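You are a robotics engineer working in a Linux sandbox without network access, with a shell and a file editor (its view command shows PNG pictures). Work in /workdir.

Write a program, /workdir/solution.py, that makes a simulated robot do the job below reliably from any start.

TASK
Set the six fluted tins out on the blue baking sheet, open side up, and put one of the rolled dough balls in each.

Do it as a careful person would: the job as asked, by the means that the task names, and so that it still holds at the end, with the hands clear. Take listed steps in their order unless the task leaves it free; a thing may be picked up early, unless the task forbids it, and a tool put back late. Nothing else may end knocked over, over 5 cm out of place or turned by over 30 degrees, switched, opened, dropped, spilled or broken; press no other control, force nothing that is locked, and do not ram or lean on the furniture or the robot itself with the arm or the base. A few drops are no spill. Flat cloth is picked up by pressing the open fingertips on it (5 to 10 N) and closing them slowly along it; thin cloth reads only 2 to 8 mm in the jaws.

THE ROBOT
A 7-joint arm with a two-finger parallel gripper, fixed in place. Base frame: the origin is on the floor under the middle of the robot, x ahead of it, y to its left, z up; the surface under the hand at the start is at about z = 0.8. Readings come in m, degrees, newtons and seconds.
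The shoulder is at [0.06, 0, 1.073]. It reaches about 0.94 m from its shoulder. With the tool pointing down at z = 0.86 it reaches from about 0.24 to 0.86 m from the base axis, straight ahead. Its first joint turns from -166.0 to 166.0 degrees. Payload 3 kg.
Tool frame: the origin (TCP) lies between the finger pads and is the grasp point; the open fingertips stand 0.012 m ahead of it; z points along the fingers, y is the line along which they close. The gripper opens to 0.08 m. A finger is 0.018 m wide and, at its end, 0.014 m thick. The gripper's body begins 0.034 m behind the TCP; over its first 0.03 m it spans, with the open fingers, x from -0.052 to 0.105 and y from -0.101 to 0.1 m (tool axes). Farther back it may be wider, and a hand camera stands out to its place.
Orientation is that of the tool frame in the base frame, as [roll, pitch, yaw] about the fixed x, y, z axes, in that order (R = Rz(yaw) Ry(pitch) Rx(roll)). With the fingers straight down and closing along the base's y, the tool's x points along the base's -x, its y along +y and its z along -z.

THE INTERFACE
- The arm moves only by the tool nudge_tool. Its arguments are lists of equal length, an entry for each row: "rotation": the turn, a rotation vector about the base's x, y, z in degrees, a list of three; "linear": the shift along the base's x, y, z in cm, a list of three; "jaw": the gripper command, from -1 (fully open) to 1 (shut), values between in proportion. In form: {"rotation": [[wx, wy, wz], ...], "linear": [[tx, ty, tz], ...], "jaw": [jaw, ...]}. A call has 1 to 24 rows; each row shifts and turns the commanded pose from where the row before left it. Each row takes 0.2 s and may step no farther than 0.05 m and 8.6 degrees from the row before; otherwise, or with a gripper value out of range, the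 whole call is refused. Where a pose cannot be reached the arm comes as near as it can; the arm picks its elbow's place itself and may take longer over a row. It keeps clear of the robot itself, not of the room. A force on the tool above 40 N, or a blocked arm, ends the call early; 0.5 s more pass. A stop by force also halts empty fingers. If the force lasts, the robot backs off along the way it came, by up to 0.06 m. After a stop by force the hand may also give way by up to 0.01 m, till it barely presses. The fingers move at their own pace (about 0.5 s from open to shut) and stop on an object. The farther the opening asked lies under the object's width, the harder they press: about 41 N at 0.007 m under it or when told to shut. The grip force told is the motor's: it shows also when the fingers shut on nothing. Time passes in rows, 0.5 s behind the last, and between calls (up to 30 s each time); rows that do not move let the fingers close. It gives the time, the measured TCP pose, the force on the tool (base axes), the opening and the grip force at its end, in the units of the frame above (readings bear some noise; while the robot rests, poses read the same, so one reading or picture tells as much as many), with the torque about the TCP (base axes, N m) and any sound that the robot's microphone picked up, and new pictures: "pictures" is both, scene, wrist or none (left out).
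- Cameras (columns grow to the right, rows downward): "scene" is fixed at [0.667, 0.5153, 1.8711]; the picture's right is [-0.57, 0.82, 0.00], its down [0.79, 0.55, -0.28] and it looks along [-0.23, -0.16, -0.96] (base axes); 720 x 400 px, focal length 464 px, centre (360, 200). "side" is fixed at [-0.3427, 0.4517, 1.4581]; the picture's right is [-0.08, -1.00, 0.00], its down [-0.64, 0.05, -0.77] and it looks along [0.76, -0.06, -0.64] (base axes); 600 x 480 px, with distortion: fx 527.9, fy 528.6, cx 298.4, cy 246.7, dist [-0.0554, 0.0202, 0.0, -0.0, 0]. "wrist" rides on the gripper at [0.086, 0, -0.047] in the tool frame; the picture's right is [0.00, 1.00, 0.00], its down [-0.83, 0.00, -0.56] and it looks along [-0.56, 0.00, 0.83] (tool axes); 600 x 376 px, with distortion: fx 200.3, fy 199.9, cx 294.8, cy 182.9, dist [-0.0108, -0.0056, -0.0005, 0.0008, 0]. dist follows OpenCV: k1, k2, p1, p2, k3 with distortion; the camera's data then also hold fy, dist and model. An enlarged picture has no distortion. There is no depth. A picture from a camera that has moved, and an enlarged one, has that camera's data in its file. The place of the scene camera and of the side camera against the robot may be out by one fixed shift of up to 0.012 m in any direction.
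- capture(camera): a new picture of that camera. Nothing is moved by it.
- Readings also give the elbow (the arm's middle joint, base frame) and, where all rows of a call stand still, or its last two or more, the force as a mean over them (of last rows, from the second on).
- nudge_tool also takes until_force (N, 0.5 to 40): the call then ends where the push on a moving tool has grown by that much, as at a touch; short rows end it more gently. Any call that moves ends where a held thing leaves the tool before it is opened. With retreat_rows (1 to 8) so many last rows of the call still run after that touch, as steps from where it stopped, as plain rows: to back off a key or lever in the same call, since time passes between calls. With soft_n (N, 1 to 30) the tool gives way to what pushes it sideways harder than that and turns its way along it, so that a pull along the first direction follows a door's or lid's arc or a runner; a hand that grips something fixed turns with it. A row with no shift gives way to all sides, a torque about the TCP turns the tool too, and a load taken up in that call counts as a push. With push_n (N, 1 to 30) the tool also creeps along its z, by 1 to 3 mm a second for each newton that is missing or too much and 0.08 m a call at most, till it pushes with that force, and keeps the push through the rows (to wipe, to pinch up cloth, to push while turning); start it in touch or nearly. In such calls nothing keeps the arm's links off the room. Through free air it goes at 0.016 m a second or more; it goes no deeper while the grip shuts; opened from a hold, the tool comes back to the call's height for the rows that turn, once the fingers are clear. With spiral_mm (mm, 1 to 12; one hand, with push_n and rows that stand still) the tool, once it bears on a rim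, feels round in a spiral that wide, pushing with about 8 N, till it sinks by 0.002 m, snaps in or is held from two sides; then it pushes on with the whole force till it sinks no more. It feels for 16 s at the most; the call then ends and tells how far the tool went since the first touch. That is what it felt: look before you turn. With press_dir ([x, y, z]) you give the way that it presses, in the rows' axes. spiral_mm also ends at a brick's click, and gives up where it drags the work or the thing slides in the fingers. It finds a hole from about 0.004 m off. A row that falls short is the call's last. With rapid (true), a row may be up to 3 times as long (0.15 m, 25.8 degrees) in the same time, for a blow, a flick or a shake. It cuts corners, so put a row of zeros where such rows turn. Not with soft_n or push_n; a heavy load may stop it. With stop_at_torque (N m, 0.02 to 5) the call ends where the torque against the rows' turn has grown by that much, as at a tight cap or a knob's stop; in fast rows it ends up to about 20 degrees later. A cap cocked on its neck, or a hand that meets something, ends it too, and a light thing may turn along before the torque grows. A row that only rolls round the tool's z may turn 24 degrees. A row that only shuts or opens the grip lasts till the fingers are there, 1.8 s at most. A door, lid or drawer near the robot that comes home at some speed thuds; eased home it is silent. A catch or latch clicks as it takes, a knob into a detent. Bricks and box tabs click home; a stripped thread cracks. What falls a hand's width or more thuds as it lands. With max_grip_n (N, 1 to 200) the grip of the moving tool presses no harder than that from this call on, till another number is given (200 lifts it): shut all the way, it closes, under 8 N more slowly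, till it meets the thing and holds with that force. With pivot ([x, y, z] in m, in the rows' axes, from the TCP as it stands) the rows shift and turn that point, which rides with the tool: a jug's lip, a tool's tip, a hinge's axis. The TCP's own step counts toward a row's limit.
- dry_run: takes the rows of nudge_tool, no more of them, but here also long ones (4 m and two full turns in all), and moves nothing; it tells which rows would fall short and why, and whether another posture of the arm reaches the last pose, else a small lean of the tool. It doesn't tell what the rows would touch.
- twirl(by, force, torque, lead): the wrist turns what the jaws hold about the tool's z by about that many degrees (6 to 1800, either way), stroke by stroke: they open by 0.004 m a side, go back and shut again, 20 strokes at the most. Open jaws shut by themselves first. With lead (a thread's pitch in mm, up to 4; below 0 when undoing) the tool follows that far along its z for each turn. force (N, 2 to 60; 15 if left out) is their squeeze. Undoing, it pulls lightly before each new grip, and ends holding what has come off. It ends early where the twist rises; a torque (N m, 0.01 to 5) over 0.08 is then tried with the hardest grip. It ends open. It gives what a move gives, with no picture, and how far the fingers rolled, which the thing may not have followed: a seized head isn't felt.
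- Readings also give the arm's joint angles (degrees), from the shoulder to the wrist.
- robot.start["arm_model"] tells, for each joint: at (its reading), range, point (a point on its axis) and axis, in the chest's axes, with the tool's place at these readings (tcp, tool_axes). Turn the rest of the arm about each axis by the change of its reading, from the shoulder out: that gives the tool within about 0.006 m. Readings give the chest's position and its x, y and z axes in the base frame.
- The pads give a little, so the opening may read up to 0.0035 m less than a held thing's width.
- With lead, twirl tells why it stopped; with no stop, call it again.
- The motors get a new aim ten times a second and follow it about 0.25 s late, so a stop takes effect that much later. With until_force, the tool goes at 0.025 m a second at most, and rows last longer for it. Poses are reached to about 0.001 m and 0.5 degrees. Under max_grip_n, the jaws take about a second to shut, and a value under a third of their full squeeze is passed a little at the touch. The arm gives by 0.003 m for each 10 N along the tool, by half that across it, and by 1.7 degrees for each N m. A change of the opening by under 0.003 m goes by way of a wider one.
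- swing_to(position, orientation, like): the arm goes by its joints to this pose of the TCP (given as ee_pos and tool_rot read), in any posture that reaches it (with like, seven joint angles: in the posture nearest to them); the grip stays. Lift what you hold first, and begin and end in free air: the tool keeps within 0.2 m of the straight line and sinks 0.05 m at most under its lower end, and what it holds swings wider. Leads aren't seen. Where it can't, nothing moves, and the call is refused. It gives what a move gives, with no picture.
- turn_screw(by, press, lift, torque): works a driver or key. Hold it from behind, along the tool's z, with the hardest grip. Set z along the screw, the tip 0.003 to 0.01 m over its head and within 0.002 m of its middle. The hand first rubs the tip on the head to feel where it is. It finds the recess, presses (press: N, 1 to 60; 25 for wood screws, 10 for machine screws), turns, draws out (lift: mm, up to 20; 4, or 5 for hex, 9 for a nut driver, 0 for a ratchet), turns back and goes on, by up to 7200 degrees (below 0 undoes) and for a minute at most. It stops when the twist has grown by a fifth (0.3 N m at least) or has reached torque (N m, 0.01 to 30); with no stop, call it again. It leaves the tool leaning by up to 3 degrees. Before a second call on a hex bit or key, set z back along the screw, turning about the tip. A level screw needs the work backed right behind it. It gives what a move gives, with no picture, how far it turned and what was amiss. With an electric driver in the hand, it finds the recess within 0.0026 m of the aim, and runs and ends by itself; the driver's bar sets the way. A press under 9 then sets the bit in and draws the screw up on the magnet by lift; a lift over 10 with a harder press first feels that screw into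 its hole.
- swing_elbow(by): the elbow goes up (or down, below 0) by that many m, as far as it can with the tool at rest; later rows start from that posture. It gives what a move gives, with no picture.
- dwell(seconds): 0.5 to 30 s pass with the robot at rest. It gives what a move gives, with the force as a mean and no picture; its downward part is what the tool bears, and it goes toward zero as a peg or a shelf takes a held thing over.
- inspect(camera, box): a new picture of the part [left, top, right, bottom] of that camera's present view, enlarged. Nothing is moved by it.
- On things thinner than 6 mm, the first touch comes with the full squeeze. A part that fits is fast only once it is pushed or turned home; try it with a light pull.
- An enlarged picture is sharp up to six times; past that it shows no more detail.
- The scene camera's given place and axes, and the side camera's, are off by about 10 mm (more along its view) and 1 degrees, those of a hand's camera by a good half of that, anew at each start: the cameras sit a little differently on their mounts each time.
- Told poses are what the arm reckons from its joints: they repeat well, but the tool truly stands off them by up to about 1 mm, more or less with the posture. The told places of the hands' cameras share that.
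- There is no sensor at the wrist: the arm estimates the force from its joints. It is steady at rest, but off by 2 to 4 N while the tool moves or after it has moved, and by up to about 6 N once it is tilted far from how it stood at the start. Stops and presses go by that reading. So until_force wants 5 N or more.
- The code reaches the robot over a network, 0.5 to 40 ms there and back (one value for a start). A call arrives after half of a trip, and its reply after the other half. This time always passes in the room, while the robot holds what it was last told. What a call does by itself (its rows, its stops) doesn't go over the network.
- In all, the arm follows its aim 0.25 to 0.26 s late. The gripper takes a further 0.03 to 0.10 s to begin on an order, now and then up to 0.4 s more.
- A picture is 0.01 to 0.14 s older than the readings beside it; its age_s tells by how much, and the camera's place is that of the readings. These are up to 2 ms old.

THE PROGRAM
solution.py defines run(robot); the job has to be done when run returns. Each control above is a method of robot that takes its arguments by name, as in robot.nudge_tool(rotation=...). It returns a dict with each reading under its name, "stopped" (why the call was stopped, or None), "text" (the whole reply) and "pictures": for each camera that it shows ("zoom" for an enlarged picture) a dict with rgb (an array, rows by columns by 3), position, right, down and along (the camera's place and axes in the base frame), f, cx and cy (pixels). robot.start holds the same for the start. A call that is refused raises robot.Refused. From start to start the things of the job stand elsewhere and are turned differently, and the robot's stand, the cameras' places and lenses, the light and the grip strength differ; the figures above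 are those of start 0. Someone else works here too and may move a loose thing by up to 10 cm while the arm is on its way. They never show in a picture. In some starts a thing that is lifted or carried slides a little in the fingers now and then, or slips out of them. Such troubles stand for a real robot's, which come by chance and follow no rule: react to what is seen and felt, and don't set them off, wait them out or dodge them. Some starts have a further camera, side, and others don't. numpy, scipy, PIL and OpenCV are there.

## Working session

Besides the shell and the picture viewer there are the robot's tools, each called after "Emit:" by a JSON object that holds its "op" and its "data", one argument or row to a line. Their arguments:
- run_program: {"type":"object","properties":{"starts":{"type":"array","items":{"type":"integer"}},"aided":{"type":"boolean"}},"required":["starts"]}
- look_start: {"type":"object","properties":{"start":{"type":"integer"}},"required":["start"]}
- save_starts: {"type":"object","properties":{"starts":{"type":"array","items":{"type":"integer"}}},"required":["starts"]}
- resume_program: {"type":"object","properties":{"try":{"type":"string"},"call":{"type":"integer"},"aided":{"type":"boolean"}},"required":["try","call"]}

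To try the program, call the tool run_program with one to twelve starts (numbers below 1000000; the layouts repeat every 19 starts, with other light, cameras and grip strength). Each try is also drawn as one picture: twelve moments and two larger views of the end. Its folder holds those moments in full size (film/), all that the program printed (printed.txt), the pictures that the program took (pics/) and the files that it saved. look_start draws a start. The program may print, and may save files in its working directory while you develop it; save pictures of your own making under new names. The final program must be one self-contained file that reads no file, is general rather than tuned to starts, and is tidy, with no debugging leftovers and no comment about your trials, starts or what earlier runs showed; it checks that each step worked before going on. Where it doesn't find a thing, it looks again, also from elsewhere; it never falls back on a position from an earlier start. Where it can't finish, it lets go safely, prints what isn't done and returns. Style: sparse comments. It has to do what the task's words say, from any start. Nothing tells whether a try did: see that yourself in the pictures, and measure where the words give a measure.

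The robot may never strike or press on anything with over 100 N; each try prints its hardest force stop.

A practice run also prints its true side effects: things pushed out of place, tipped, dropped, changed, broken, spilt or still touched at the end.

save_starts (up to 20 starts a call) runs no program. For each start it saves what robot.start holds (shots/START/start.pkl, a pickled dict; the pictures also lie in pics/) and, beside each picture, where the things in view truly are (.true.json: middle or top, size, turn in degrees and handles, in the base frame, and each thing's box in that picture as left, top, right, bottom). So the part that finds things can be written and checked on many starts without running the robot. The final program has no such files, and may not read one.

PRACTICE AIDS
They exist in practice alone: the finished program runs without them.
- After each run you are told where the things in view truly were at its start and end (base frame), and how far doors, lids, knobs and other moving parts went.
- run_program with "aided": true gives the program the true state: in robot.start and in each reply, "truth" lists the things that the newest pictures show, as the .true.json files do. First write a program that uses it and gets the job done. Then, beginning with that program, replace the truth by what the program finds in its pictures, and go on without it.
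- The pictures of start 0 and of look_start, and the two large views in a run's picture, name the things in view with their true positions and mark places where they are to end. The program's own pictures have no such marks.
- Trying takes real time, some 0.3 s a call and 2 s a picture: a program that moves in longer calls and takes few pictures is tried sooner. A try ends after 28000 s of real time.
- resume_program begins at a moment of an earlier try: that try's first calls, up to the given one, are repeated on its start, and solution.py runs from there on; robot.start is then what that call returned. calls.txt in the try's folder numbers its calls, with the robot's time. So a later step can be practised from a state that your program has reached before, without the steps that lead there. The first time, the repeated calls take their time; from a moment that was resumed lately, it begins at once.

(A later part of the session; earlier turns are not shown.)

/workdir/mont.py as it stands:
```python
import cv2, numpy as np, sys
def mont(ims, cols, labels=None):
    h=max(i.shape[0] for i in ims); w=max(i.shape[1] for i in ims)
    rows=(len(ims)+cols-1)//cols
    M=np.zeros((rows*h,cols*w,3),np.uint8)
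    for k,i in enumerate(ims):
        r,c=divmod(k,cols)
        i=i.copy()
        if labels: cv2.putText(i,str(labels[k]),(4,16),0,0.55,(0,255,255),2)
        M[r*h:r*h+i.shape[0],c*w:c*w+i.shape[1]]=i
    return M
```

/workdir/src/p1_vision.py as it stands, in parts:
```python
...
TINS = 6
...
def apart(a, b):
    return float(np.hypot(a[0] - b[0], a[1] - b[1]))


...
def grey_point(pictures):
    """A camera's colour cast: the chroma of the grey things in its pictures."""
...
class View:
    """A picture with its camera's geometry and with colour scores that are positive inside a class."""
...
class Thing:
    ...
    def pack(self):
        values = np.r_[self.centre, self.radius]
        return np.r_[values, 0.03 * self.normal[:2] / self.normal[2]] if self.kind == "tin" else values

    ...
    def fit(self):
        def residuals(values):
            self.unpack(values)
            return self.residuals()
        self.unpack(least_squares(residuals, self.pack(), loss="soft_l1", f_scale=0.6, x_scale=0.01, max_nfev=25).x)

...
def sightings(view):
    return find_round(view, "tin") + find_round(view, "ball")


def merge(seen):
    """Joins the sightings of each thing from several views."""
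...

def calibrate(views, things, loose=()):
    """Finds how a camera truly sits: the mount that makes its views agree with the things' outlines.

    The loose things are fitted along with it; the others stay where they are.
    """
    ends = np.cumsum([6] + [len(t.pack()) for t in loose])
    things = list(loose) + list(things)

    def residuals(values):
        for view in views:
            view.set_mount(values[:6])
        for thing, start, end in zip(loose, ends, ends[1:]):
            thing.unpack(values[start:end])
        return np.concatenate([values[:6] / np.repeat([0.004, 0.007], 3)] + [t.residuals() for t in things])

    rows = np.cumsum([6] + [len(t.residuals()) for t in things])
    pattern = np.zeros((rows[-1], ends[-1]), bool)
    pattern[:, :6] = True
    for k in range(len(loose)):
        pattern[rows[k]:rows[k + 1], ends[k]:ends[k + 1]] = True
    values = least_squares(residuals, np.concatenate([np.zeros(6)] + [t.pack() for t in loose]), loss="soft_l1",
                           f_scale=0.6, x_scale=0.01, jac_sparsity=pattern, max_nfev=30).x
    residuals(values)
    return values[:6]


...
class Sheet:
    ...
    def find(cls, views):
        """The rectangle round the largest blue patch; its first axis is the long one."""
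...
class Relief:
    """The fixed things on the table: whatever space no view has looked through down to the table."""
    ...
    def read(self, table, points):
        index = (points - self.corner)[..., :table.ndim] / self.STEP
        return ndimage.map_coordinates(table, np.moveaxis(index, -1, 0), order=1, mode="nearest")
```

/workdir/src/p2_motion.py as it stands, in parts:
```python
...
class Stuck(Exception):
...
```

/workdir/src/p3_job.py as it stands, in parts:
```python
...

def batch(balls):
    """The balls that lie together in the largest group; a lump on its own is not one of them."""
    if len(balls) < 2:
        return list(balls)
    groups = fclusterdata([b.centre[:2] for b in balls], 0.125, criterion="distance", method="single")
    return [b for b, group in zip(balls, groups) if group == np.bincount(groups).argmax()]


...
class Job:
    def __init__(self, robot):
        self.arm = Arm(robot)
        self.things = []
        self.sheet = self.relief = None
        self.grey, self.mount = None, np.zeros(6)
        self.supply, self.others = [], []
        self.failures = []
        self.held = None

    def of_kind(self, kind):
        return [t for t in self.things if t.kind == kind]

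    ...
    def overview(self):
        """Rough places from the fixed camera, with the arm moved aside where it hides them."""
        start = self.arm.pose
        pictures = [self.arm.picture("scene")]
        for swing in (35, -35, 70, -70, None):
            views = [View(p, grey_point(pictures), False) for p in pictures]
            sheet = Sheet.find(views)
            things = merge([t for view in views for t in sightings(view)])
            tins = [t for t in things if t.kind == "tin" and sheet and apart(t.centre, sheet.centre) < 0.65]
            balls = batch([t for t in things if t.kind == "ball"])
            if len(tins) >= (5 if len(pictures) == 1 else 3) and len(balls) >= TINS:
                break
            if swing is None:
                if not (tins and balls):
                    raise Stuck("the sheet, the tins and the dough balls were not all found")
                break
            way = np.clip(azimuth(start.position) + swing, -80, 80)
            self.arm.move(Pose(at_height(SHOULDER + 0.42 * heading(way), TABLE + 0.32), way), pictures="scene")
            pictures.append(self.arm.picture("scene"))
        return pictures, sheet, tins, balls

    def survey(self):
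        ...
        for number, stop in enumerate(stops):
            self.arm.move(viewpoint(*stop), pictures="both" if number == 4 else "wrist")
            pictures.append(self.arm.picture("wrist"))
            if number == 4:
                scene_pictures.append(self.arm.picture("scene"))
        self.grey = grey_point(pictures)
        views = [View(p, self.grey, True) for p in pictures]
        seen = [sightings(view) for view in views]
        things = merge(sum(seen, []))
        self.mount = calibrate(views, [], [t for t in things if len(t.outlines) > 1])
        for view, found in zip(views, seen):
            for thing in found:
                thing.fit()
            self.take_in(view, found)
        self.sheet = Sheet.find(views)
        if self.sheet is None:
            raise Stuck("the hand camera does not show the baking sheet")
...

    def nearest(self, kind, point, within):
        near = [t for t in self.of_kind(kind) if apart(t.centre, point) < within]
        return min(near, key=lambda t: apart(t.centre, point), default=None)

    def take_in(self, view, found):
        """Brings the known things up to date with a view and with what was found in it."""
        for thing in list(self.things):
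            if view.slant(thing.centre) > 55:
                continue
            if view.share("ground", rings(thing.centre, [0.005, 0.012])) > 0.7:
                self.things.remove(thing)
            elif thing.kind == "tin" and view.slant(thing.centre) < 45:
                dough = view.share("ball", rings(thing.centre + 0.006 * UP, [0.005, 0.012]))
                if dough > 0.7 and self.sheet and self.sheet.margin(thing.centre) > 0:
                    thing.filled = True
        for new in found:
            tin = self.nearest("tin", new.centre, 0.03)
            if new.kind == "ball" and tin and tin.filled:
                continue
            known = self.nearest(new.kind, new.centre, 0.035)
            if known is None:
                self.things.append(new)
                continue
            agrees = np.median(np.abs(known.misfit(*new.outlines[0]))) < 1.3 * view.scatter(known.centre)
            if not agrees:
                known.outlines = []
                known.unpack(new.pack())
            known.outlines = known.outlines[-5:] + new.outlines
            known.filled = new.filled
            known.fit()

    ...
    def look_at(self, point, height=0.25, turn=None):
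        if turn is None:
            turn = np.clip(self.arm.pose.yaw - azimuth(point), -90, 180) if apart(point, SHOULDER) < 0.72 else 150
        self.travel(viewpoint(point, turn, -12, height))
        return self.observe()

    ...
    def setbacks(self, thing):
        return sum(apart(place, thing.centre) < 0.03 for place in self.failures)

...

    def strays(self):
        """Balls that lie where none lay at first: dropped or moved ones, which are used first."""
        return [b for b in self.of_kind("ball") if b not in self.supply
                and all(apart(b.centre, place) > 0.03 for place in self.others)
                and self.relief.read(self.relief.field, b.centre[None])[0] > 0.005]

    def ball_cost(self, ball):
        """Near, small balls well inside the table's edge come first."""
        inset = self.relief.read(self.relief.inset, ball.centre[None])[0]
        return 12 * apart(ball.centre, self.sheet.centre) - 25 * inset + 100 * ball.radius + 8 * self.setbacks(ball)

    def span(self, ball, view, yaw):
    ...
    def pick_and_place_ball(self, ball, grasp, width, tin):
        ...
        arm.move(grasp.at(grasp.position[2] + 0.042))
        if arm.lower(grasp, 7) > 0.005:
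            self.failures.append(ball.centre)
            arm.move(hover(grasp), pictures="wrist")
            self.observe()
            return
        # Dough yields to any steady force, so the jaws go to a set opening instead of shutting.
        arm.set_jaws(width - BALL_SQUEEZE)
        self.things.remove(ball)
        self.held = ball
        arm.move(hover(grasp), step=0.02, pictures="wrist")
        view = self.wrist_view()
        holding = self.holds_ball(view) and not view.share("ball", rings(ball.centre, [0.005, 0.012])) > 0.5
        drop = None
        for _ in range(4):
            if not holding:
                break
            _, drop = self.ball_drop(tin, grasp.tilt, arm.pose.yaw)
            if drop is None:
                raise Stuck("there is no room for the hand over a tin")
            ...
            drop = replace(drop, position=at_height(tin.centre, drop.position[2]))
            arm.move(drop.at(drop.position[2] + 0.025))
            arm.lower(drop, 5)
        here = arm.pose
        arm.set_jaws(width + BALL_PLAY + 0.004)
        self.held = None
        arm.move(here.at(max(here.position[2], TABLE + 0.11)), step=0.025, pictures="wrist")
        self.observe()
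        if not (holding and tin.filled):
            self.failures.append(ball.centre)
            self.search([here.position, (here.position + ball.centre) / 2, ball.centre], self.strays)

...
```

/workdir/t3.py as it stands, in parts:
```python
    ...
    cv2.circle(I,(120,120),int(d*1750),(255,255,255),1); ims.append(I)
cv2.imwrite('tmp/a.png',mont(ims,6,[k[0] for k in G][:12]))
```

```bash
                _log(f"  #{s.n} t={r['t']:.1f} rows={len(k['jaw'])}", _f(r['ee_pos']), 'w=%.4f ff=%.1f' % (r['width'], r['finger_force']), 'F', np.round(r['contact_force'], 1).tolist(),
                     'j7=%.0f' % r['joint angles'][6], {a: b for a, b in k.items() if a not in ('rotation', 'linear', 'jaw') and b != 'none'}, r['stopped'] or '', 'OUT OF REACH' if 'out of reach' in r['text'] else '')
            return r
        return call
def _show(x):
    if isinstance(x, Thing): return f"{x.kind}{_f(x.centre)} r={x.radius:.4f} lean={x.lean:.0f} n={len(x.outlines)}{' filled' if x.filled else ''}"
    if isinstance(x, Pose): return f"pose{_f(x.position)} yaw={x.yaw:.0f} rel={x.yaw - azimuth(x.position):.0f} tilt={x.tilt:.0f} L={x.stretch:.3f}"
    if isinstance(x, np.ndarray): return str(_f(x))
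    if isinstance(x, list): return f'[{len(x)}]'
    if isinstance(x, float): return f'{x:.4f}'
    return ''
_COUNT = {}
def _wrap(name):
    fn = getattr(Job, name)
    def w(self, *a, **k):
        _COUNT[name] = _COUNT.get(name, 0) + 1
        _log(name, *[_show(x) for x in a])
        before = list(self.things)
        r = fn(self, *a, **k)
        if name in ('survey', 'measure_sheet'):
            _log('   mount', _f(self.mount), 'sheet', _f(self.sheet.centre), _f(self.sheet.half))
            for t in self.things:
                if name == 'survey' or t.kind == 'tin': _log('     ', _show(t))
        if name == 'observe':
            for t in before:
                if t not in self.things: _log('     gone', _show(t))
            for t in self.things:
                if t not in before: _log('     new', _show(t))
        return r
    setattr(Job, name, w)
for _n in ('survey', 'measure_sheet', 'look_at', 'observe', 'move_tin', 'pick_and_place_tin', 'move_ball', 'pick_and_place_ball', 'search', 'withdraw'): _wrap(_n)
def run(robot):
    spy = _Spy(robot); t0 = time.time()
    try:
        _run(spy)
    except Exception:
        print(traceback.format_exc()[-900:])
    finally:
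        open('log.txt', 'w').write('\n'.join(_LOG) + '\n')
        pickle.dump(spy.rec, open('rec.pkl', 'wb'))
        c = _COUNT
        print(f"calls {spy.n} tin {c.get('pick_and_place_tin',0)}/{c.get('move_tin',0)} ball {c.get('pick_and_place_ball',0)}/{c.get('move_ball',0)} looks {c.get('look_at',0)} real {time.time()-t0:.0f}s")
E
cat > mk.sh <<'E'
#!/bin/bash
cd /workdir
cat src/p1_vision.py src/p2_motion.py src/p3_job.py > core.py
if [ "$1" = final ]; then cp core.py solution.py; else cat core.py src/dev.py > solution.py; fi
python3 -c "import solution"
E
chmod +x mk.sh; ./mk.sh
cat > t4.py <<'E'
import pickle,sys,time,glob,json,numpy as np
from core import *
for s in sorted(int(d.split('/')[1]) for d in glob.glob('shots/*')):
    st=pickle.load(open(f'shots/{s}/start.pkl','rb')); p=st['pictures']['scene']; t0=time.time()
    v=View(p,grey_point([p]),False); sh=Sheet.find([v]); th=merge(sightings(v))
    T=json.load(open(glob.glob(f'shots/{s}/pics/*scene.true.json')[0])); T=T if isinstance(T,list) else T['things']
    tt=[t['centre'] for t in T if 'tin' in t['name']]
    tins=[t for t in th if t.kind=='tin']; ok=[t for t in tins if any(apart(t.centre,c)<0.045 for c in tt)]
    S=[t['centre'] for t in T if 'sheet' in t['name']]
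    print(s,'tins',len(ok),'/',len(tt),'false',[(np.round(t.centre[:2],2).tolist(),round(apart(t.centre,sh.centre),2)) for t in tins if t not in ok],'balls',len(batch([t for t in th if t.kind=='ball'])),sum(t.kind=='ball' for t in th),'sheet',None if sh is None else (np.round(sh.half,3),round(apart(sh.centre,S[0]),3) if S else None),'%.1fs'%(time.time()-t0))
E
python3 t4.py
```

```text
0 tins 6 / 6 false [] balls 17 20 sheet (array([0.168, 0.116]), 0.011) 0.8s
1 tins 5 / 6 false [([0.2, 0.34], 0.48)] balls 16 20 sheet (array([0.166, 0.114]), 0.022) 0.7s
2 tins 6 / 6 false [] balls 17 18 sheet (array([0.171, 0.118]), 0.024) 0.6s
3 tins 6 / 6 false [] balls 16 20 sheet (array([0.168, 0.116]), 0.006) 0.8s
4 tins 6 / 6 false [] balls 17 19 sheet (array([0.169, 0.117]), 0.013) 0.9s
5 tins 6 / 6 false [] balls 16 19 sheet (array([0.171, 0.117]), 0.027) 0.8s
6 tins 6 / 6 false [([0.67, -0.95], 0.58), ([0.71, -0.98], 0.62)] balls 17 21 sheet (array([0.168, 0.117]), 0.023) 0.9s
7 tins 5 / 6 false [([0.32, -0.43], 0.64), ([0.29, -0.45], 0.67)] balls 17 21 sheet (array([0.166, 0.115]), 0.019) 0.8s
8 tins 6 / 6 false [] balls 17 18 sheet (array([0.171, 0.118]), 0.008) 0.7s
9 tins 6 / 6 false [] balls 17 20 sheet (array([0.164, 0.115]), 0.014) 0.7s
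10 tins 6 / 6 false [([0.91, -0.32], 0.53)] balls 17 21 sheet (array([0.168, 0.116]), 0.006) 0.9s
11 tins 6 / 6 false [] balls 17 20 sheet (array([0.167, 0.116]), 0.044) 0.6s
12 tins 6 / 6 false [] balls 17 20 sheet (array([0.168, 0.116]), 0.022) 0.6s
13 tins 6 / 6 false [] balls 17 19 sheet (array([0.169, 0.117]), 0.033) 0.7s
14 tins 6 / 6 false [([1.06, 1.04], 0.96)] balls 17 20 sheet (array([0.169, 0.118]), 0.016) 0.7s
15 tins 6 / 6 false [([0.86, 0.99], 0.95), ([0.79, 1.01], 0.95)] balls 17 21 sheet (array([0.165, 0.114]), 0.021) 0.7s
16 tins 6 / 6 false [] balls 17 21 sheet (array([0.169, 0.117]), 0.01) 0.7s
17 tins 6 / 6 false [([0.72, -0.26], 0.51), ([0.73, 1.0], 0.84)] balls 17 21 sheet (array([0.165, 0.115]), 0.027) 0.7s
18 tins 6 / 6 false [] balls 17 19 sheet (array([0.167, 0.117]), 0.04) 0.7s
19 tins 6 / 6 false [([0.86, -0.26], 0.5), ([0.9, 1.01], 0.85)] balls 17 20 sheet (array([0.164, 0.111]), 0.018) 0.8s
23 tins 6 / 6 false [] balls 17 19 sheet (array([0.164, 0.115]), 0.003) 0.5s
38 tins 6 / 6 false [] balls 17 20 sheet (array([0.165, 0.114]), 0.019) 0.7s
42 tins 6 / 6 false [([0.91, -0.26], 0.49)] balls 17 23 sheet (array([0.164, 0.113]), 0.032) 0.7s
1000 tins 6 / 6 false [] balls 17 19 sheet (array([0.167, 0.116]), 0.035) 0.7s
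1001 tins 6 / 6 false [] balls 17 21 sheet (array([0.168, 0.116]), 0.018) 0.7s
1002 tins 6 / 6 false [([1.01, 1.01], 0.88)] balls 17 21 sheet (array([0.168, 0.116]), 0.016) 0.8s
1003 tins 6 / 6 false [] balls 17 19 sheet (array([0.169, 0.117]), 0.022) 0.7s
1004 tins 6 / 6 false [] balls 17 21 sheet (array([0.166, 0.113]), 0.027) 0.6s
1005 tins 4 / 6 false [([0.46, 0.4], 0.21), ([0.28, 0.5], 0.39)] balls 17 21 sheet (array([0.162, 0.113]), 0.051) 0.7s
1006 tins 6 / 6 false [([0.83, -0.42], 0.52)] balls 17 20 sheet (array([0.168, 0.117]), 0.029) 0.6s
1007 tins 6 / 6 false [] balls 17 23 sheet (array([0.167, 0.115]), 0.021) 0.6s
1008 tins 6 / 6 false [([0.63, -0.36], 0.44)] balls 17 17 sheet (array([0.167, 0.115]), 0.01) 0.7s
1009 tins 6 / 6 false [] balls 17 21 sheet (array([0.164, 0.113]), 0.031) 0.7s
1010 tins 6 / 6 false [] balls 17 22 sheet (array([0.167, 0.115]), 0.014) 0.6s
1011 tins 6 / 6 false [] balls 17 20 sheet (array([0.17 , 0.117]), 0.011) 0.9s
1012 tins 6 / 6 false [([0.57, -0.35], 0.51)] balls 17 19 sheet (array([0.163, 0.113]), 0.022) 0.6s
1013 tins 6 / 6 false [([0.27, -0.86], 0.51)] balls 17 20 sheet (array([0.168, 0.116]), 0.009) 0.6s
1014 tins 6 / 6 false [] balls 17 19 sheet (array([0.165, 0.113]), 0.014) 0.5s
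1015 tins 6 / 6 false [([0.31, 0.49], 0.53), ([0.37, -0.5], 0.74), ([0.31, -0.56], 0.82), ([0.25, -0.61], 0.9)] balls 17 24 sheet (array([0.169, 0.118]), 0.014) 0.7s
```

```bash
cd /workdir && python3 - <<'E'
s=open('src/p1_vision.py').read()
s=s.replace('''def calibrate(views, things, loose=()):
    """Finds how a camera truly sits: the mount that makes its views agree with the things' outlines.

    The loose things are fitted along with it; the others stay where they are.
    """
    ends = np.cumsum([6] + [len(t.pack()) for t in loose])
    things = list(loose) + list(things)
''','''def calibrate(views, things, shift, turn, refit):
    """Finds how a camera truly sits, given how far it may be out: its views then agree with the things.

    With refit, the things are fitted along with it.
    """
    loose = things if refit else []
    ends = np.cumsum([6] + [len(t.pack()) for t in loose])
''').replace("np.repeat([0.004, 0.007], 3)","np.repeat([shift, turn], 3)")
open('src/p1_vision.py','w').write(s)
s=open('src/p3_job.py').read()
s=s.replace('''def batch(balls):
    """The balls that lie together in the largest group; a lump on its own is not one of them."""
    if len(balls) < 2:
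        return list(balls)
    groups = fclusterdata([b.centre[:2] for b in balls], 0.125, criterion="distance", method="single")
    return [b for b, group in zip(balls, groups) if group == np.bincount(groups).argmax()]
''','''def batch(things, kind):
    """The largest group of a kind that lies together; a lump of dough on its own is not in it."""
    things = [t for t in things if t.kind == kind]
    if len(things) < 2:
        return things
    groups = fclusterdata([t.centre[:2] for t in things], 0.125 if kind == "ball" else 0.3, "distance")
    return [t for t, group in zip(things, groups) if group == np.bincount(groups).argmax()]
''')
s=s.replace('''            tins = [t for t in things if t.kind == "tin" and sheet and apart(t.centre, sheet.centre) < 0.65]
            balls = batch([t for t in things if t.kind == "ball"])
''','''            tins = batch([t for t in things if sheet and apart(t.centre, sheet.centre) < 0.6], "tin")
            balls = batch(things, "ball")
''')
a=s.index("        things = merge(sum(seen, []))"); b=s.index("    def nearest(self")
s=s[:a]+'''        repeated = [t for t in merge(sum(seen, [])) if len(t.outlines) > 1]
        self.mount = calibrate(views, batch(repeated, "tin") + batch(repeated, "ball"), 0.004, 0.007, refit=True)
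        for view, found in zip(views, seen):
            for thing in found:
                thing.fit()
            self.take_in(view, found)
        self.sheet = Sheet.find(views)
        if self.sheet is None:
            raise Stuck("the hand camera does not show the baking sheet")
        shift = self.sheet.centre - sheet.centre
        for tin in tins:
            if len(batch(self.things, "tin")) < TINS and not self.nearest("tin", tin.centre + shift, 0.04):
                views.append(self.look_at(tin.centre + shift))
        self.supply = batch(self.things, "ball")
        self.things = batch(self.things, "tin") + self.supply
        self.relief = Relief(views + self.aligned(scene_pictures, shift), self.things)
        self.things = [t for t in self.things if self.relief.inset_at(t.centre) > 0.01]

    def aligned(self, pictures, shift):
        """The fixed camera's views, brought into line with what the hand camera has found."""
        grey = grey_point(pictures)
        views = [View(p, grey, False) for p in pictures]
        pairs = [(self.nearest(t.kind, t.centre + shift, 0.03), t) for view in views for t in sightings(view)]
        things = [replace(known, outlines=t.outlines) for known, t in pairs if known]
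        calibrate(views, things, 0.015, 0.025, refit=False)
        return views if len(things) >= 8 else []

'''+s[b:]
s=s.replace('''            if known is None:
                self.things.append(new)
                continue
''','''            if known is None:
                if self.relief is None or self.relief.is_free(new.centre):
                    self.things.append(new)
                continue
''')
a=s.index("    def strays(self)"); b=s.index("    def ball_cost")
s=s[:a]+'''    def strays(self):
        """Where balls that left the fingers have come to lie; they are used first."""
        return [b for b in self.of_kind("ball") if self.lost and b not in self.supply]

'''+s[b:]
s=s.replace('''        inset = self.relief.read(self.relief.inset, ball.centre[None])[0]
        return 12 * apart(ball.centre, self.sheet.centre) - 25 * inset + 100 * ball.radius + 8 * self.setbacks(ball)
''','''        return (12 * apart(ball.centre, self.sheet.centre) - 25 * self.relief.inset_at(ball.centre)
                + 100 * ball.radius + 8 * self.setbacks(ball))
''')
s=s.replace("        self.supply, self.others = [], []\n","        self.supply = []\n        self.lost = 0\n")
s=s.replace('''        self.things.remove(ball)
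        self.held = ball
''','''        self.things.remove(ball)
        self.held = ball
        self.lost += ball in self.supply
''')
s=s.replace('''        if not (holding and tin.filled):
            self.failures''','''        if tin.filled:
            self.lost = max(self.lost - 1, 0)
        else:
            self.failures''')
open('src/p3_job.py','w').write(s)
s=open('src/p1_vision.py').read()
s+='''
    def inset_at(self, point):
        """How far a point lies inside the table's edge."""
        return float(self.read(self.inset, point[None])[0])

    def is_free(self, point):
        return self.inset_at(point) > 0.01 and self.read(self.field, point[None])[0] > 0.004
'''
open('src/p1_vision.py','w').write(s)
E
./mk.sh
```

```text
(no output)
```

Emit:
{"op": "run_program", "data": {
  "starts": [0]
}}

```text
start 0: the program ran to its end; ended at 302 s after 153 calls; force stops 0; side effects: none; picture: runs/009_start0/film.png
truly, at the start (base frame, m): blue baking sheet middle [0.672, 0.191, 0.804], turned -45.0 degrees; fluted tin middle [0.544, 0.627, 0.812], turned -129.0 degrees; fluted tin middle [0.605, 0.336, 0.816], turned 158.0 degrees; fluted tin middle [0.509, 0.421, 0.82], turned 163.0 degrees; fluted tin middle [0.625, 0.443, 0.82], turned -45.0 degrees; fluted tin middle [0.621, 0.571, 0.82], turned -45.0 degrees; fluted tin middle [0.698, 0.506, 0.82], turned 134.0 degrees; dough ball middle [0.319, 0.694, 0.818]; dough ball middle [0.323, 0.627, 0.819]; dough ball middle [0.399, 0.587, 0.82]; dough ball middle [0.458, 0.536, 0.82]; dough ball middle [0.211, 0.746, 0.819]; dough ball middle [0.255, 0.666, 0.82]; dough ball middle [0.343, 0.545, 0.817]; dough ball middle [0.139, 0.741, 0.819]; dough ball middle [0.176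, 0.663, 0.82]
truly, at the end (base frame, m): blue baking sheet middle [0.672, 0.191, 0.804], turned -45.0 degrees; fluted tin middle [0.777, 0.231, 0.816], turned -180.0 degrees; fluted tin middle [0.565, 0.152, 0.816], turned 159.0 degrees; fluted tin middle [0.632, 0.086, 0.816], turned 164.0 degrees; fluted tin middle [0.704, 0.158, 0.816], turned -58.0 degrees; fluted tin middle [0.638, 0.225, 0.816], turned -105.0 degrees; fluted tin middle [0.711, 0.297, 0.816], turned 134.0 degrees; dough ball middle [0.637, 0.224, 0.827]; dough ball middle [0.565, 0.152, 0.832]; dough ball middle [0.632, 0.085, 0.833]; dough ball middle [0.777, 0.231, 0.833]; dough ball middle [0.211, 0.746, 0.819]; dough ball middle [0.255, 0.666, 0.82]; dough ball middle [0.705, 0.158, 0.827]; dough ball middle [0.139, 0.741, 0.819]; dough ball middle [0.176, 0.663, 0.82]
Not finished: 5 of 6 tins are on the sheet, 5 with a ball.
calls 153 tin 6/6 ball 7/7 looks 12 real 721s
```

View /workdir/runs/009_start0/film.png

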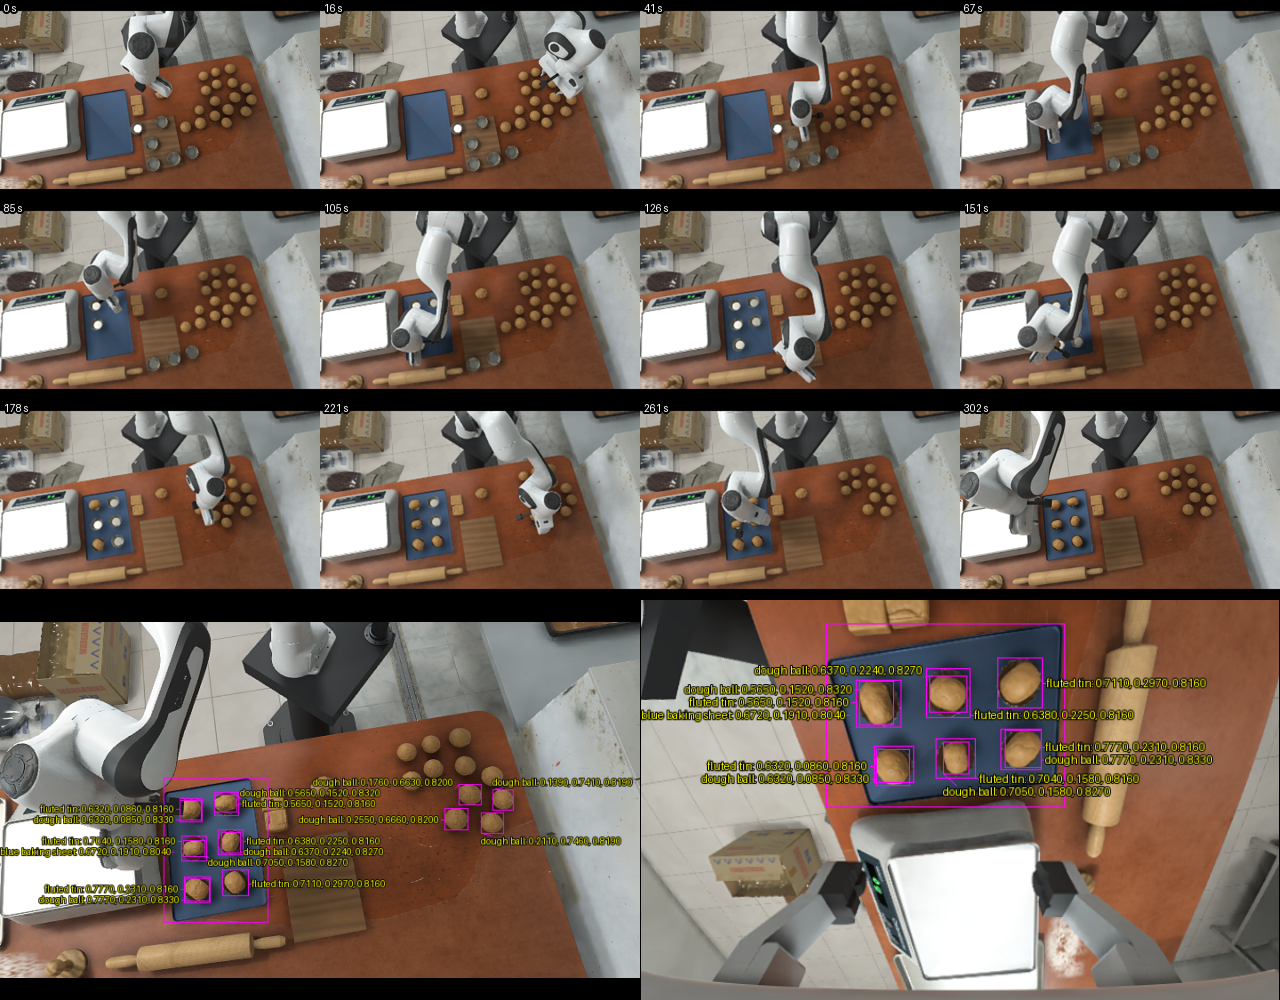

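```bash
cd /workdir && cut -c1-170 runs/009_start0/log.txt | sed -n '1,62p'; echo ...; grep -v '^  #' runs/009_start0/log.txt | sed -n '45,200p' | cut -c1-190
```

```text
survey
  #1 t=3.5 rows=7 [0.6995, 0.1875, 1.0734] w=0.0800 ff=0.0 F [-1.1, -1.8, 0.9] j7=-2 {'pictures': 'wrist'}  
  #2 t=7.2 rows=12 [0.6771, 0.1623, 1.044] w=0.0800 ff=0.1 F [-2.2, 0.1, -0.1] j7=80 {'pictures': 'wrist'}  
  #3 t=9.2 rows=7 [0.6392, 0.4297, 1.0321] w=0.0800 ff=0.1 F [-1.9, -1.3, -0.1] j7=75 {'pictures': 'wrist'}  
  #4 t=12.4 rows=13 [0.4446, 0.5222, 1.0334] w=0.0800 ff=0.1 F [-0.6, -1.7, 1.7] j7=2 {'pictures': 'wrist'}  
  #5 t=15.7 rows=14 [0.232, 0.5905, 1.0324] w=0.0800 ff=0.1 F [0.0, -0.4, -0.9] j7=-68 {'pictures': 'both'}  
  #6 t=18.1 rows=9 [0.4437, 0.4466, 1.006] w=0.0800 ff=0.1 F [-2.4, 0.6, 0.0] j7=-178 {'pictures': 'wrist'}  
  #7 t=21.4 rows=14 [0.5989, 0.413, 1.0083] w=0.0800 ff=0.1 F [-1.4, -2.0, -0.3] j7=-78 {'pictures': 'wrist'}  
   mount [0.0028, 0.0037, -0.0038, 0.0022, -0.0019, -0.0034] sheet [0.6722, 0.1903, 0.804] [0.1708, 0.1167]
      tin[0.6262, 0.4414, 0.8322] r=0.0316 lean=1 n=5
      tin[0.6074, 0.3334, 0.8287] r=0.0315 lean=12 n=5
      tin[0.5103, 0.4203, 0.8317] r=0.0317 lean=1 n=5
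      tin[0.6222, 0.5704, 0.8308] r=0.0317 lean=1 n=3
      tin[0.6989, 0.5044, 0.8319] r=0.0316 lean=1 n=4
      tin[0.5436, 0.6243, 0.8262] r=0.0317 lean=3 n=1
      ball[0.4595, 0.5338, 0.8173] r=0.0284 lean=0 n=3
      ball[0.4002, 0.5845, 0.8171] r=0.0295 lean=0 n=3
      ball[0.257, 0.6642, 0.8173] r=0.0293 lean=0 n=3
      ball[0.1782, 0.6611, 0.8174] r=0.0290 lean=0 n=2
      ball[0.3235, 0.6267, 0.8164] r=0.0281 lean=0 n=3
      ball[0.2569, 0.5855, 0.8165] r=0.0274 lean=0 n=3
      ball[0.3209, 0.6913, 0.8164] r=0.0266 lean=0 n=3
      ball[0.2126, 0.7434, 0.8173] r=0.0268 lean=0 n=2
      ball[0.3439, 0.5442, 0.8156] r=0.0249 lean=0 n=3
      ball[0.1695, 0.5452, 0.8172] r=0.0268 lean=0 n=1
      ball[0.2321, 0.5165, 0.8172] r=0.0268 lean=0 n=1
      ball[0.1693, 0.4622, 0.8172] r=0.0262 lean=0 n=1
      ball[0.112, 0.5044, 0.8172] r=0.0253 lean=0 n=1
      ball[0.1133, 0.6114, 0.8172] r=0.0281 lean=0 n=1
move_tin [6]
  #8 t=35.4 rows=21 [0.5101, 0.4198, 0.8957] w=0.0770 ff=0.0 F [-1.0, 0.7, 0.9] j7=78 {'pictures': 'wrist'}  
observe
pick_and_place_tin tin[0.5103, 0.4205, 0.8314] r=0.0317 lean=1 n=6 pose[0.5103, 0.4205, 0.8274] yaw=-42 rel=-85 tilt=0 L=0.529 [0.6014, 0.4824, 0.8302]
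  #9 t=36.5 rows=1 [0.511, 0.4198, 0.863] w=0.0770 ff=0.1 F [-1.8, 0.1, -0.2] j7=77 {}  
  #10 t=38.7 rows=8 [0.5102, 0.4209, 0.8266] w=0.0770 ff=0.0 F [-1.5, -0.1, 2.5] j7=76 {'until_force': 7}  
  #11 t=40.6 rows=1 [0.5101, 0.4209, 0.8266] w=0.0607 ff=12.0 F [-1.3, -0.4, 1.0] j7=76 {'max_grip_n': 15}  
  #12 t=41.7 rows=3 [0.5101, 0.4203, 0.8721] w=0.0607 ff=11.9 F [-0.8, 2.2, -0.5] j7=78 {}  
  #13 t=45.3 rows=11 [0.6336, 0.0855, 0.8784] w=0.0607 ff=13.0 F [0.6, 0.6, 0.7] j7=40 {'pictures': 'wrist'}  
  #14 t=46.0 rows=1 [0.6333, 0.0829, 0.8412] w=0.0607 ff=12.1 F [-1.0, 0.9, -0.8] j7=37 {}  
  #15 t=47.8 rows=5 [0.633, 0.0855, 0.8222] w=0.0607 ff=11.7 F [-1.7, 0.1, 1.0] j7=36 {'until_force': 5} stopped in row 5: the force on the tool changed by as much as was
  #16 t=49.4 rows=1 [0.6336, 0.0843, 0.8222] w=0.0768 ff=0.0 F [-0.9, 0.6, -0.2] j7=36 {'max_grip_n': 200}  
  #17 t=50.5 rows=2 [0.6334, 0.0849, 0.8907] w=0.0768 ff=0.1 F [-0.7, -1.6, -0.4] j7=40 {'pictures': 'wrist'}  
observe
     new tin[0.6338, 0.0851, 0.8262] r=0.0317 lean=3 n=1
move_tin [5]
  #18 t=54.7 rows=8 [0.6265, 0.4413, 0.8955] w=0.0768 ff=0.0 F [-1.6, 0.1, -0.2] j7=58 {'pictures': 'wrist'}  
observe
pick_and_place_tin tin[0.6263, 0.4417, 0.8318] r=0.0316 lean=1 n=6 pose[0.6263, 0.4417, 0.8278] yaw=-27 rel=-65 tilt=0 L=0.631 [0.6197, 0.4948, 0.83]
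  #19 t=56.6 rows=1 [0.6255, 0.4429, 0.863] w=0.0768 ff=0.0 F [-0.2, 0.7, 1.6] j7=58 {}  
  #20 t=58.7 rows=8 [0.6264, 0.4409, 0.8281] w=0.0768 ff=0.1 F [-1.2, -0.9, 1.1] j7=58 {'until_force': 7}  
  #21 t=60.6 rows=1 [0.6263, 0.4407, 0.8278] w=0.0592 ff=12.3 F [-1.0, -1.3, 0.6] j7=58 {'max_grip_n': 15}  
  #22 t=62.3 rows=3 [0.6262, 0.442, 0.8727] w=0.0592 ff=12.4 F [-0.8, -2.8, -1.8] j7=58 {}  
  #23 t=64.3 rows=7 [0.7056, 0.1558, 0.8782] w=0.0592 ff=12.5 F [0.2, 0.8, 1.2] j7=44 {'pictures': 'wrist'}  
  #24 t=65.2 rows=1 [0.7068, 0.1569, 0.8415] w=0.0592 ff=12.9 F [-1.1, -0.4, -1.4] j7=44 {}  
  #25 t=67.0 rows=5 [0.7064, 0.156, 0.8237] w=0.0592 ff=12.6 F [-1.6, 1.3, -0.6] j7=43 {'until_force': 5} stopped in row 5: the force on the tool changed by as much as wa
  #26 t=67.9 rows=1 [0.706, 0.1568, 0.8238] w=0.0772 ff=0.0 F [-1.2, 1.0, -0.9] j7=43 {'max_grip_n': 200}  
  #27 t=68.8 rows=2 [0.7062, 0.1551, 0.8916] w=0.0772 ff=0.2 F [-0.2, 0.3, -1.0] j7=45 {'pictures': 'wrist'}  
observe
     new tin[0.7067, 0.1564, 0.8264] r=0.0317 lean=2 n=1
move_tin [4]
  #28 t=71.9 rows=5 [0.607, 0.3346, 0.8926] w=0.0772 ff=0.1 F [2.1, -0.2, -1.0] j7=39 {'pictures': 'wrist'}  
observe
...
pick_and_place_tin tin[0.6221, 0.5708, 0.8313] r=0.0316 lean=1 n=5 pose[0.6221, 0.5708, 0.8273] yaw=-5 rel=-50 tilt=10 L=0.692 [0.6606, 0.5377, 0.8316]
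observe
     new tin[0.6386, 0.2244, 0.8251] r=0.0316 lean=5 n=1
move_tin [1]
observe
pick_and_place_tin tin[0.6989, 0.5046, 0.8321] r=0.0316 lean=1 n=6 pose[0.6989, 0.5046, 0.8281] yaw=-7 rel=-45 tilt=15 L=0.692 [0.6989, 0.5046, 0.8321]
observe
     new tin[0.7115, 0.2963, 0.8269] r=0.0317 lean=2 n=1
move_ball [6]
observe
pick_and_place_ball ball[0.4593, 0.534, 0.8186] r=0.0283 lean=0 n=5 pose[0.4592, 0.535, 0.8177] yaw=3 rel=-50 tilt=0 L=0.581 0.0537 tin[0.7791, 0.2295, 0.8257] r=0.0317 lean=3 n=1
observe
observe
move_ball [5]
observe
pick_and_place_ball ball[0.4, 0.5853, 0.8182] r=0.0290 lean=0 n=6 pose[0.3999, 0.5858, 0.816] yaw=5 rel=-55 tilt=0 L=0.591 0.0547 tin[0.6329, 0.0859, 0.8281] r=0.0314 lean=2 n=2
observe
observe
move_ball [4]
observe
pick_and_place_ball ball[0.3437, 0.5444, 0.815] r=0.0248 lean=0 n=5 pose[0.3436, 0.5443, 0.816] yaw=-43 rel=-105 tilt=0 L=0.528 0.0469 tin[0.7061, 0.1571, 0.8282] r=0.0315 lean=1 n=4
observe
observe
move_ball [3]
observe
pick_and_place_ball ball[0.2569, 0.5858, 0.8171] r=0.0273 lean=0 n=4 pose[0.2566, 0.5858, 0.8166] yaw=91 rel=20 tilt=0 L=0.532 0.0537 tin[0.7113, 0.2964, 0.8275] r=0.0317 lean=1 n=5
observe
observe
move_ball [2]
observe
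pick_and_place_ball ball[0.3236, 0.6275, 0.8172] r=0.0274 lean=0 n=6 pose[0.3236, 0.6274, 0.816] yaw=137 rel=70 tilt=0 L=0.594 0.0534 tin[0.5669, 0.1522, 0.8271] r=0.0317 lean=2 n=1
observe
     new ball[0.3239, 0.6272, 0.8173] r=0.0268 lean=0 n=1
search [3] 
move_ball [2]
observe
pick_and_place_ball ball[0.3249, 0.6255, 0.8171] r=0.0259 lean=0 n=2 pose[0.3256, 0.6263, 0.816] yaw=137 rel=70 tilt=0 L=0.594 0.0447 tin[0.5669, 0.1522, 0.8271] r=0.0317 lean=2 n=1
observe
observe
move_ball [1]
observe
pick_and_place_ball ball[0.3205, 0.6928, 0.8162] r=0.0263 lean=0 n=6 pose[0.3203, 0.6932, 0.816] yaw=199 rel=130 tilt=0 L=0.654 0.0515 tin[0.6383, 0.2239, 0.8278] r=0.0315 lean=2 n=6
observe
observe
measure_sheet
look_at [0.6722, 0.1903, 0.804] 0.3600 
observe
   mount [0.0028, 0.0037, -0.0038, 0.0022, -0.0019, -0.0034] sheet [0.673, 0.1895, 0.804] [0.1686, 0.1156]
      tin[0.7777, 0.2298, 0.8308] r=0.0319 lean=0 n=1 filled
      tin[0.7117, 0.2952, 0.8281] r=0.0318 lean=0 n=1 filled
      tin[0.5664, 0.1511, 0.8283] r=0.0318 lean=0 n=1 filled
      tin[0.705, 0.1561, 0.8274] r=0.0317 lean=0 n=1 filled
      tin[0.6391, 0.2227, 0.8268] r=0.0317 lean=0 n=1 filled
measure_sheet
look_at [0.673, 0.1895, 0.804] 0.3600 
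observe
     new ball[0.6324, 0.08, 0.8172] r=0.0311 lean=0 n=1
   mount [0.0028, 0.0037, -0.0038, 0.0022, -0.0019, -0.0034] sheet [0.673, 0.1895, 0.804] [0.1686, 0.1156]
      tin[0.7117, 0.2951, 0.8283] r=0.0318 lean=0 n=1 filled
      tin[0.7776, 0.2296, 0.831] r=0.0319 lean=0 n=1 filled
      tin[0.5663, 0.1513, 0.8282] r=0.0318 lean=0 n=1 filled
      tin[0.7048, 0.1555, 0.8264] r=0.0316 lean=0 n=1 filled
      tin[0.6392, 0.2225, 0.8261] r=0.0316 lean=0 n=1 filled
search [8] 
look_at [0.6014, 0.4824, 0.8302]
observe
look_at [0.2533, 0.5913, 0.8172]
observe
look_at [0.8014, 0.4824, 0.8302]
observe
look_at [0.7014, 0.6556, 0.8302]
observe
look_at [0.5014, 0.6556, 0.8302]
observe
look_at [0.4014, 0.4824, 0.8302]
observe
look_at [0.5014, 0.3092, 0.8302]
observe
look_at [0.7014, 0.3092, 0.8302]
observe
measure_sheet
look_at [0.673, 0.1895, 0.804] 0.3600 
observe
   mount [0.0028, 0.0037, -0.0038, 0.0022, -0.0019, -0.0034] sheet [0.673, 0.1895, 0.804] [0.1686, 0.1156]
      tin[0.6335, 0.0844, 0.8301] r=0.0319 lean=0 n=1 filled
      tin[0.7052, 0.1561, 0.8281] r=0.0318 lean=0 n=1 filled
      tin[0.7777, 0.2295, 0.8315] r=0.0319 lean=0 n=1 filled
      tin[0.7118, 0.295, 0.8283] r=0.0318 lean=0 n=1 filled
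      tin[0.5664, 0.1511, 0.8285] r=0.0318 lean=0 n=1 filled
      tin[0.6394, 0.2219, 0.8252] r=0.0316 lean=0 n=1 filled
search [8] 
measure_sheet
look_at [0.673, 0.1895, 0.804] 0.3600 
observe
   mount [0.0028, 0.0037, -0.0038, 0.0022, -0.0019, -0.0034] sheet [0.673, 0.1895, 0.804] [0.1686, 0.1156]
      tin[0.7776, 0.2296, 0.8325] r=0.0320 lean=0 n=1 filled
      tin[0.7123, 0.2952, 0.828] r=0.0318 lean=0 n=1 filled
      tin[0.7053, 0.1559, 0.8276] r=0.0317 lean=0 n=1 filled
      tin[0.5666, 0.1507, 0.8286] r=0.0318 lean=0 n=1 filled
      tin[0.6395, 0.2226, 0.8264] r=0.0316 lean=0 n=1 filled
withdraw
```

```bash
cd /workdir && cat > sh.py <<'E'
import pickle,sys,cv2,numpy as np
from mont import mont
# usage: sh.py run calls... [-c crop] 
run=sys.argv[1]; rec=pickle.load(open(f'runs/{run}/rec.pkl','rb'))
args=sys.argv[2:]; crop=None; cols=3; sc=1
if '-c' in args: i=args.index('-c'); crop=[int(x) for x in args[i+1].split(',')]; del args[i:i+2]
if '-n' in args: i=args.index('-n'); cols=int(args[i+1]); del args[i:i+2]
if '-s' in args: i=args.index('-s'); sc=float(args[i+1]); del args[i:i+2]
ids=[]
for a in args:
    if '-' in a: lo,hi=a.split('-'); ids+=[k for k in range(int(lo),min(int(hi)+1,len(rec))) if 'wrist' in (rec[k][2].get('pictures') or {})]
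    else: ids.append(int(a))
ims=[rec[k][2]['pictures']['wrist']['rgb'][...,::-1] for k in ids]
if crop: ims=[i[crop[1]:crop[3],crop[0]:crop[2]] for i in ims]
ims=[cv2.resize(i,None,fx=sc,fy=sc,interpolation=cv2.INTER_CUBIC) for i in ims]
cv2.imwrite('tmp/a.png',mont(ims,cols,ids))
E
grep -n -A16 'pick_and_place_ball' runs/009_start0/log.txt | cut -c1-150 | sed -n '1,16p;69,100p'; python3 sh.py 009_start0 68-134 -c 170,100,420,340 -n 8 -s 0.9
```

```text
125:pick_and_place_ball ball[0.4593, 0.534, 0.8186] r=0.0283 lean=0 n=5 pose[0.4592, 0.535, 0.8177] yaw=3 rel=-50 tilt=0 L=0.581 0.0537 tin[0.7791, 0.
126-  #71 t=142.8 rows=1 [0.4602, 0.5344, 0.8594] w=0.0640 ff=0.0 F [-0.6, -1.2, 1.0] j7=49 {}  
127-  #72 t=145.1 rows=9 [0.4594, 0.5356, 0.8183] w=0.0640 ff=0.1 F [-1.9, -0.7, -0.3] j7=50 {'until_force': 7}  
128-  #73 t=146.7 rows=1 [0.4593, 0.5356, 0.8186] w=0.0396 ff=1.1 F [-1.7, -0.7, -0.5] j7=50 {'max_grip_n': 200}  
129-  #74 t=148.1 rows=4 [0.4588, 0.5349, 0.8844] w=0.0394 ff=0.8 F [-1.6, 0.8, -1.4] j7=50 {'pictures': 'wrist'}  
130-  #75 t=151.1 rows=12 [0.7788, 0.2302, 0.8925] w=0.0394 ff=0.7 F [-1.5, 1.8, 0.1] j7=96 {'pictures': 'wrist'}  
131-observe
132-  #76 t=151.9 rows=1 [0.78, 0.2298, 0.8678] w=0.0394 ff=0.4 F [-0.9, -0.9, -0.7] j7=96 {}  
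133-  #77 t=153.7 rows=6 [0.778, 0.2304, 0.8408] w=0.0394 ff=1.1 F [-0.6, -0.1, 0.3] j7=96 {'until_force': 5}  
134-  #78 t=154.6 rows=1 [0.7781, 0.2304, 0.8409] w=0.0655 ff=0.0 F [-0.9, -0.5, 0.8] j7=96 {'max_grip_n': 200}  
135-  #79 t=155.7 rows=3 [0.778, 0.2304, 0.9095] w=0.0655 ff=0.0 F [0.4, 1.0, -0.7] j7=96 {'pictures': 'wrist'}  
136-observe
137-move_ball [5]
138-  #80 t=159.3 rows=12 [0.4005, 0.5845, 0.8851] w=0.0655 ff=0.1 F [-0.6, -0.6, -1.2] j7=55 {'pictures': 'wrist'}  
139-observe
140:pick_and_place_ball ball[0.4, 0.5853, 0.8182] r=0.0290 lean=0 n=6 pose[0.3999, 0.5858, 0.816] yaw=5 rel=-55 tilt=0 L=0.591 0.0547 tin[0.6329, 0.08
193-     new ball[0.3239, 0.6272, 0.8173] r=0.0268 lean=0 n=1
194-search [3] 
195-move_ball [2]
196-  #117 t=227.9 rows=1 [0.3236, 0.6273, 0.884] w=0.0613 ff=0.1 F [-1.2, 0.5, -0.7] j7=-59 {'pictures': 'wrist'}  
197-observe
198:pick_and_place_ball ball[0.3249, 0.6255, 0.8171] r=0.0259 lean=0 n=2 pose[0.3256, 0.6263, 0.816] yaw=137 rel=70 tilt=0 L=0.594 0.0447 tin[0.5669, 
199-  #118 t=228.8 rows=1 [0.3263, 0.6267, 0.8587] w=0.0613 ff=0.0 F [-2.0, 0.4, -0.4] j7=-59 {}  
200-  #119 t=231.1 rows=9 [0.3248, 0.6264, 0.8155] w=0.0613 ff=0.1 F [1.1, -0.4, -0.5] j7=-57 {'until_force': 7}  
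201-  #120 t=232.5 rows=1 [0.3248, 0.6265, 0.816] w=0.0307 ff=1.9 F [1.1, -1.3, 0.0] j7=-57 {'max_grip_n': 200} stopped in row 1: the held thing left 
202-  #121 t=233.8 rows=4 [0.3257, 0.6257, 0.8831] w=0.0306 ff=1.5 F [-1.8, 0.4, -2.3] j7=-59 {'pictures': 'wrist'}  
203-  #122 t=237.6 rows=16 [0.5671, 0.1518, 0.893] w=0.0304 ff=1.3 F [-2.5, -1.0, 1.5] j7=-117 {'pictures': 'wrist'}  
204-observe
205-  #123 t=238.4 rows=1 [0.5657, 0.1523, 0.8665] w=0.0304 ff=0.5 F [-1.0, -1.4, 1.6] j7=-116 {}  
206-  #124 t=240.0 rows=5 [0.5667, 0.1516, 0.8418] w=0.0304 ff=0.8 F [-3.1, 0.7, 1.6] j7=-115 {'until_force': 5}  
207-  #125 t=240.9 rows=1 [0.5667, 0.1515, 0.8423] w=0.0565 ff=0.0 F [-3.2, 0.4, 1.5] j7=-115 {'max_grip_n': 200}  
208-  #126 t=242.0 rows=3 [0.5662, 0.1513, 0.9102] w=0.0565 ff=0.0 F [-1.7, 0.5, -1.5] j7=-118 {'pictures': 'wrist'}  
209-observe
210-move_ball [1]
211-  #127 t=246.9 rows=16 [0.3225, 0.6915, 0.8839] w=0.0604 ff=0.1 F [-1.8, -2.9, -0.6] j7=-118 {'pictures': 'wrist'}  
212-observe
213:pick_and_place_ball ball[0.3205, 0.6928, 0.8162] r=0.0263 lean=0 n=6 pose[0.3203, 0.6932, 0.816] yaw=199 rel=130 tilt=0 L=0.654 0.0515 tin[0.6383,
214-  #128 t=247.8 rows=1 [0.3196, 0.6937, 0.8591] w=0.0604 ff=0.0 F [-1.4, -0.9, 0.5] j7=-118 {}  
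215-  #129 t=250.9 rows=9 [0.3196, 0.6928, 0.8151] w=0.0604 ff=0.1 F [-1.4, -1.2, 1.1] j7=-117 {'until_force': 7}  
216-  #130 t=251.8 rows=1 [0.3196, 0.6928, 0.8152] w=0.0379 ff=1.6 F [-1.5, -0.8, 1.3] j7=-117 {'max_grip_n': 200}  
217-  #131 t=253.1 rows=4 [0.3208, 0.693, 0.8831] w=0.0376 ff=0.9 F [-2.3, -1.5, -2.5] j7=-119 {'pictures': 'wrist'}  
218-  #132 t=256.4 rows=13 [0.6379, 0.2239, 0.8924] w=0.0376 ff=0.6 F [-2.4, 1.2, -1.9] j7=-165 {'pictures': 'wrist'}  
219-observe
220-  #133 t=257.3 rows=1 [0.6389, 0.2245, 0.8674] w=0.0376 ff=0.6 F [0.1, -0.2, 0.0] j7=-164 {}  
221-  #134 t=259.0 rows=6 [0.6377, 0.2235, 0.842] w=0.0376 ff=0.6 F [-1.2, 0.7, -0.6] j7=-163 {'until_force': 5}  
222-  #135 t=259.9 rows=1 [0.6377, 0.2235, 0.8421] w=0.0638 ff=0.1 F [-1.3, 0.6, 0.0] j7=-163 {'max_grip_n': 200}  
223-  #136 t=261.0 rows=3 [0.6375, 0.2229, 0.9092] w=0.0638 ff=0.1 F [-1.4, -0.4, -0.8] j7=-166 {'pictures': 'wrist'}  
224-observe
```

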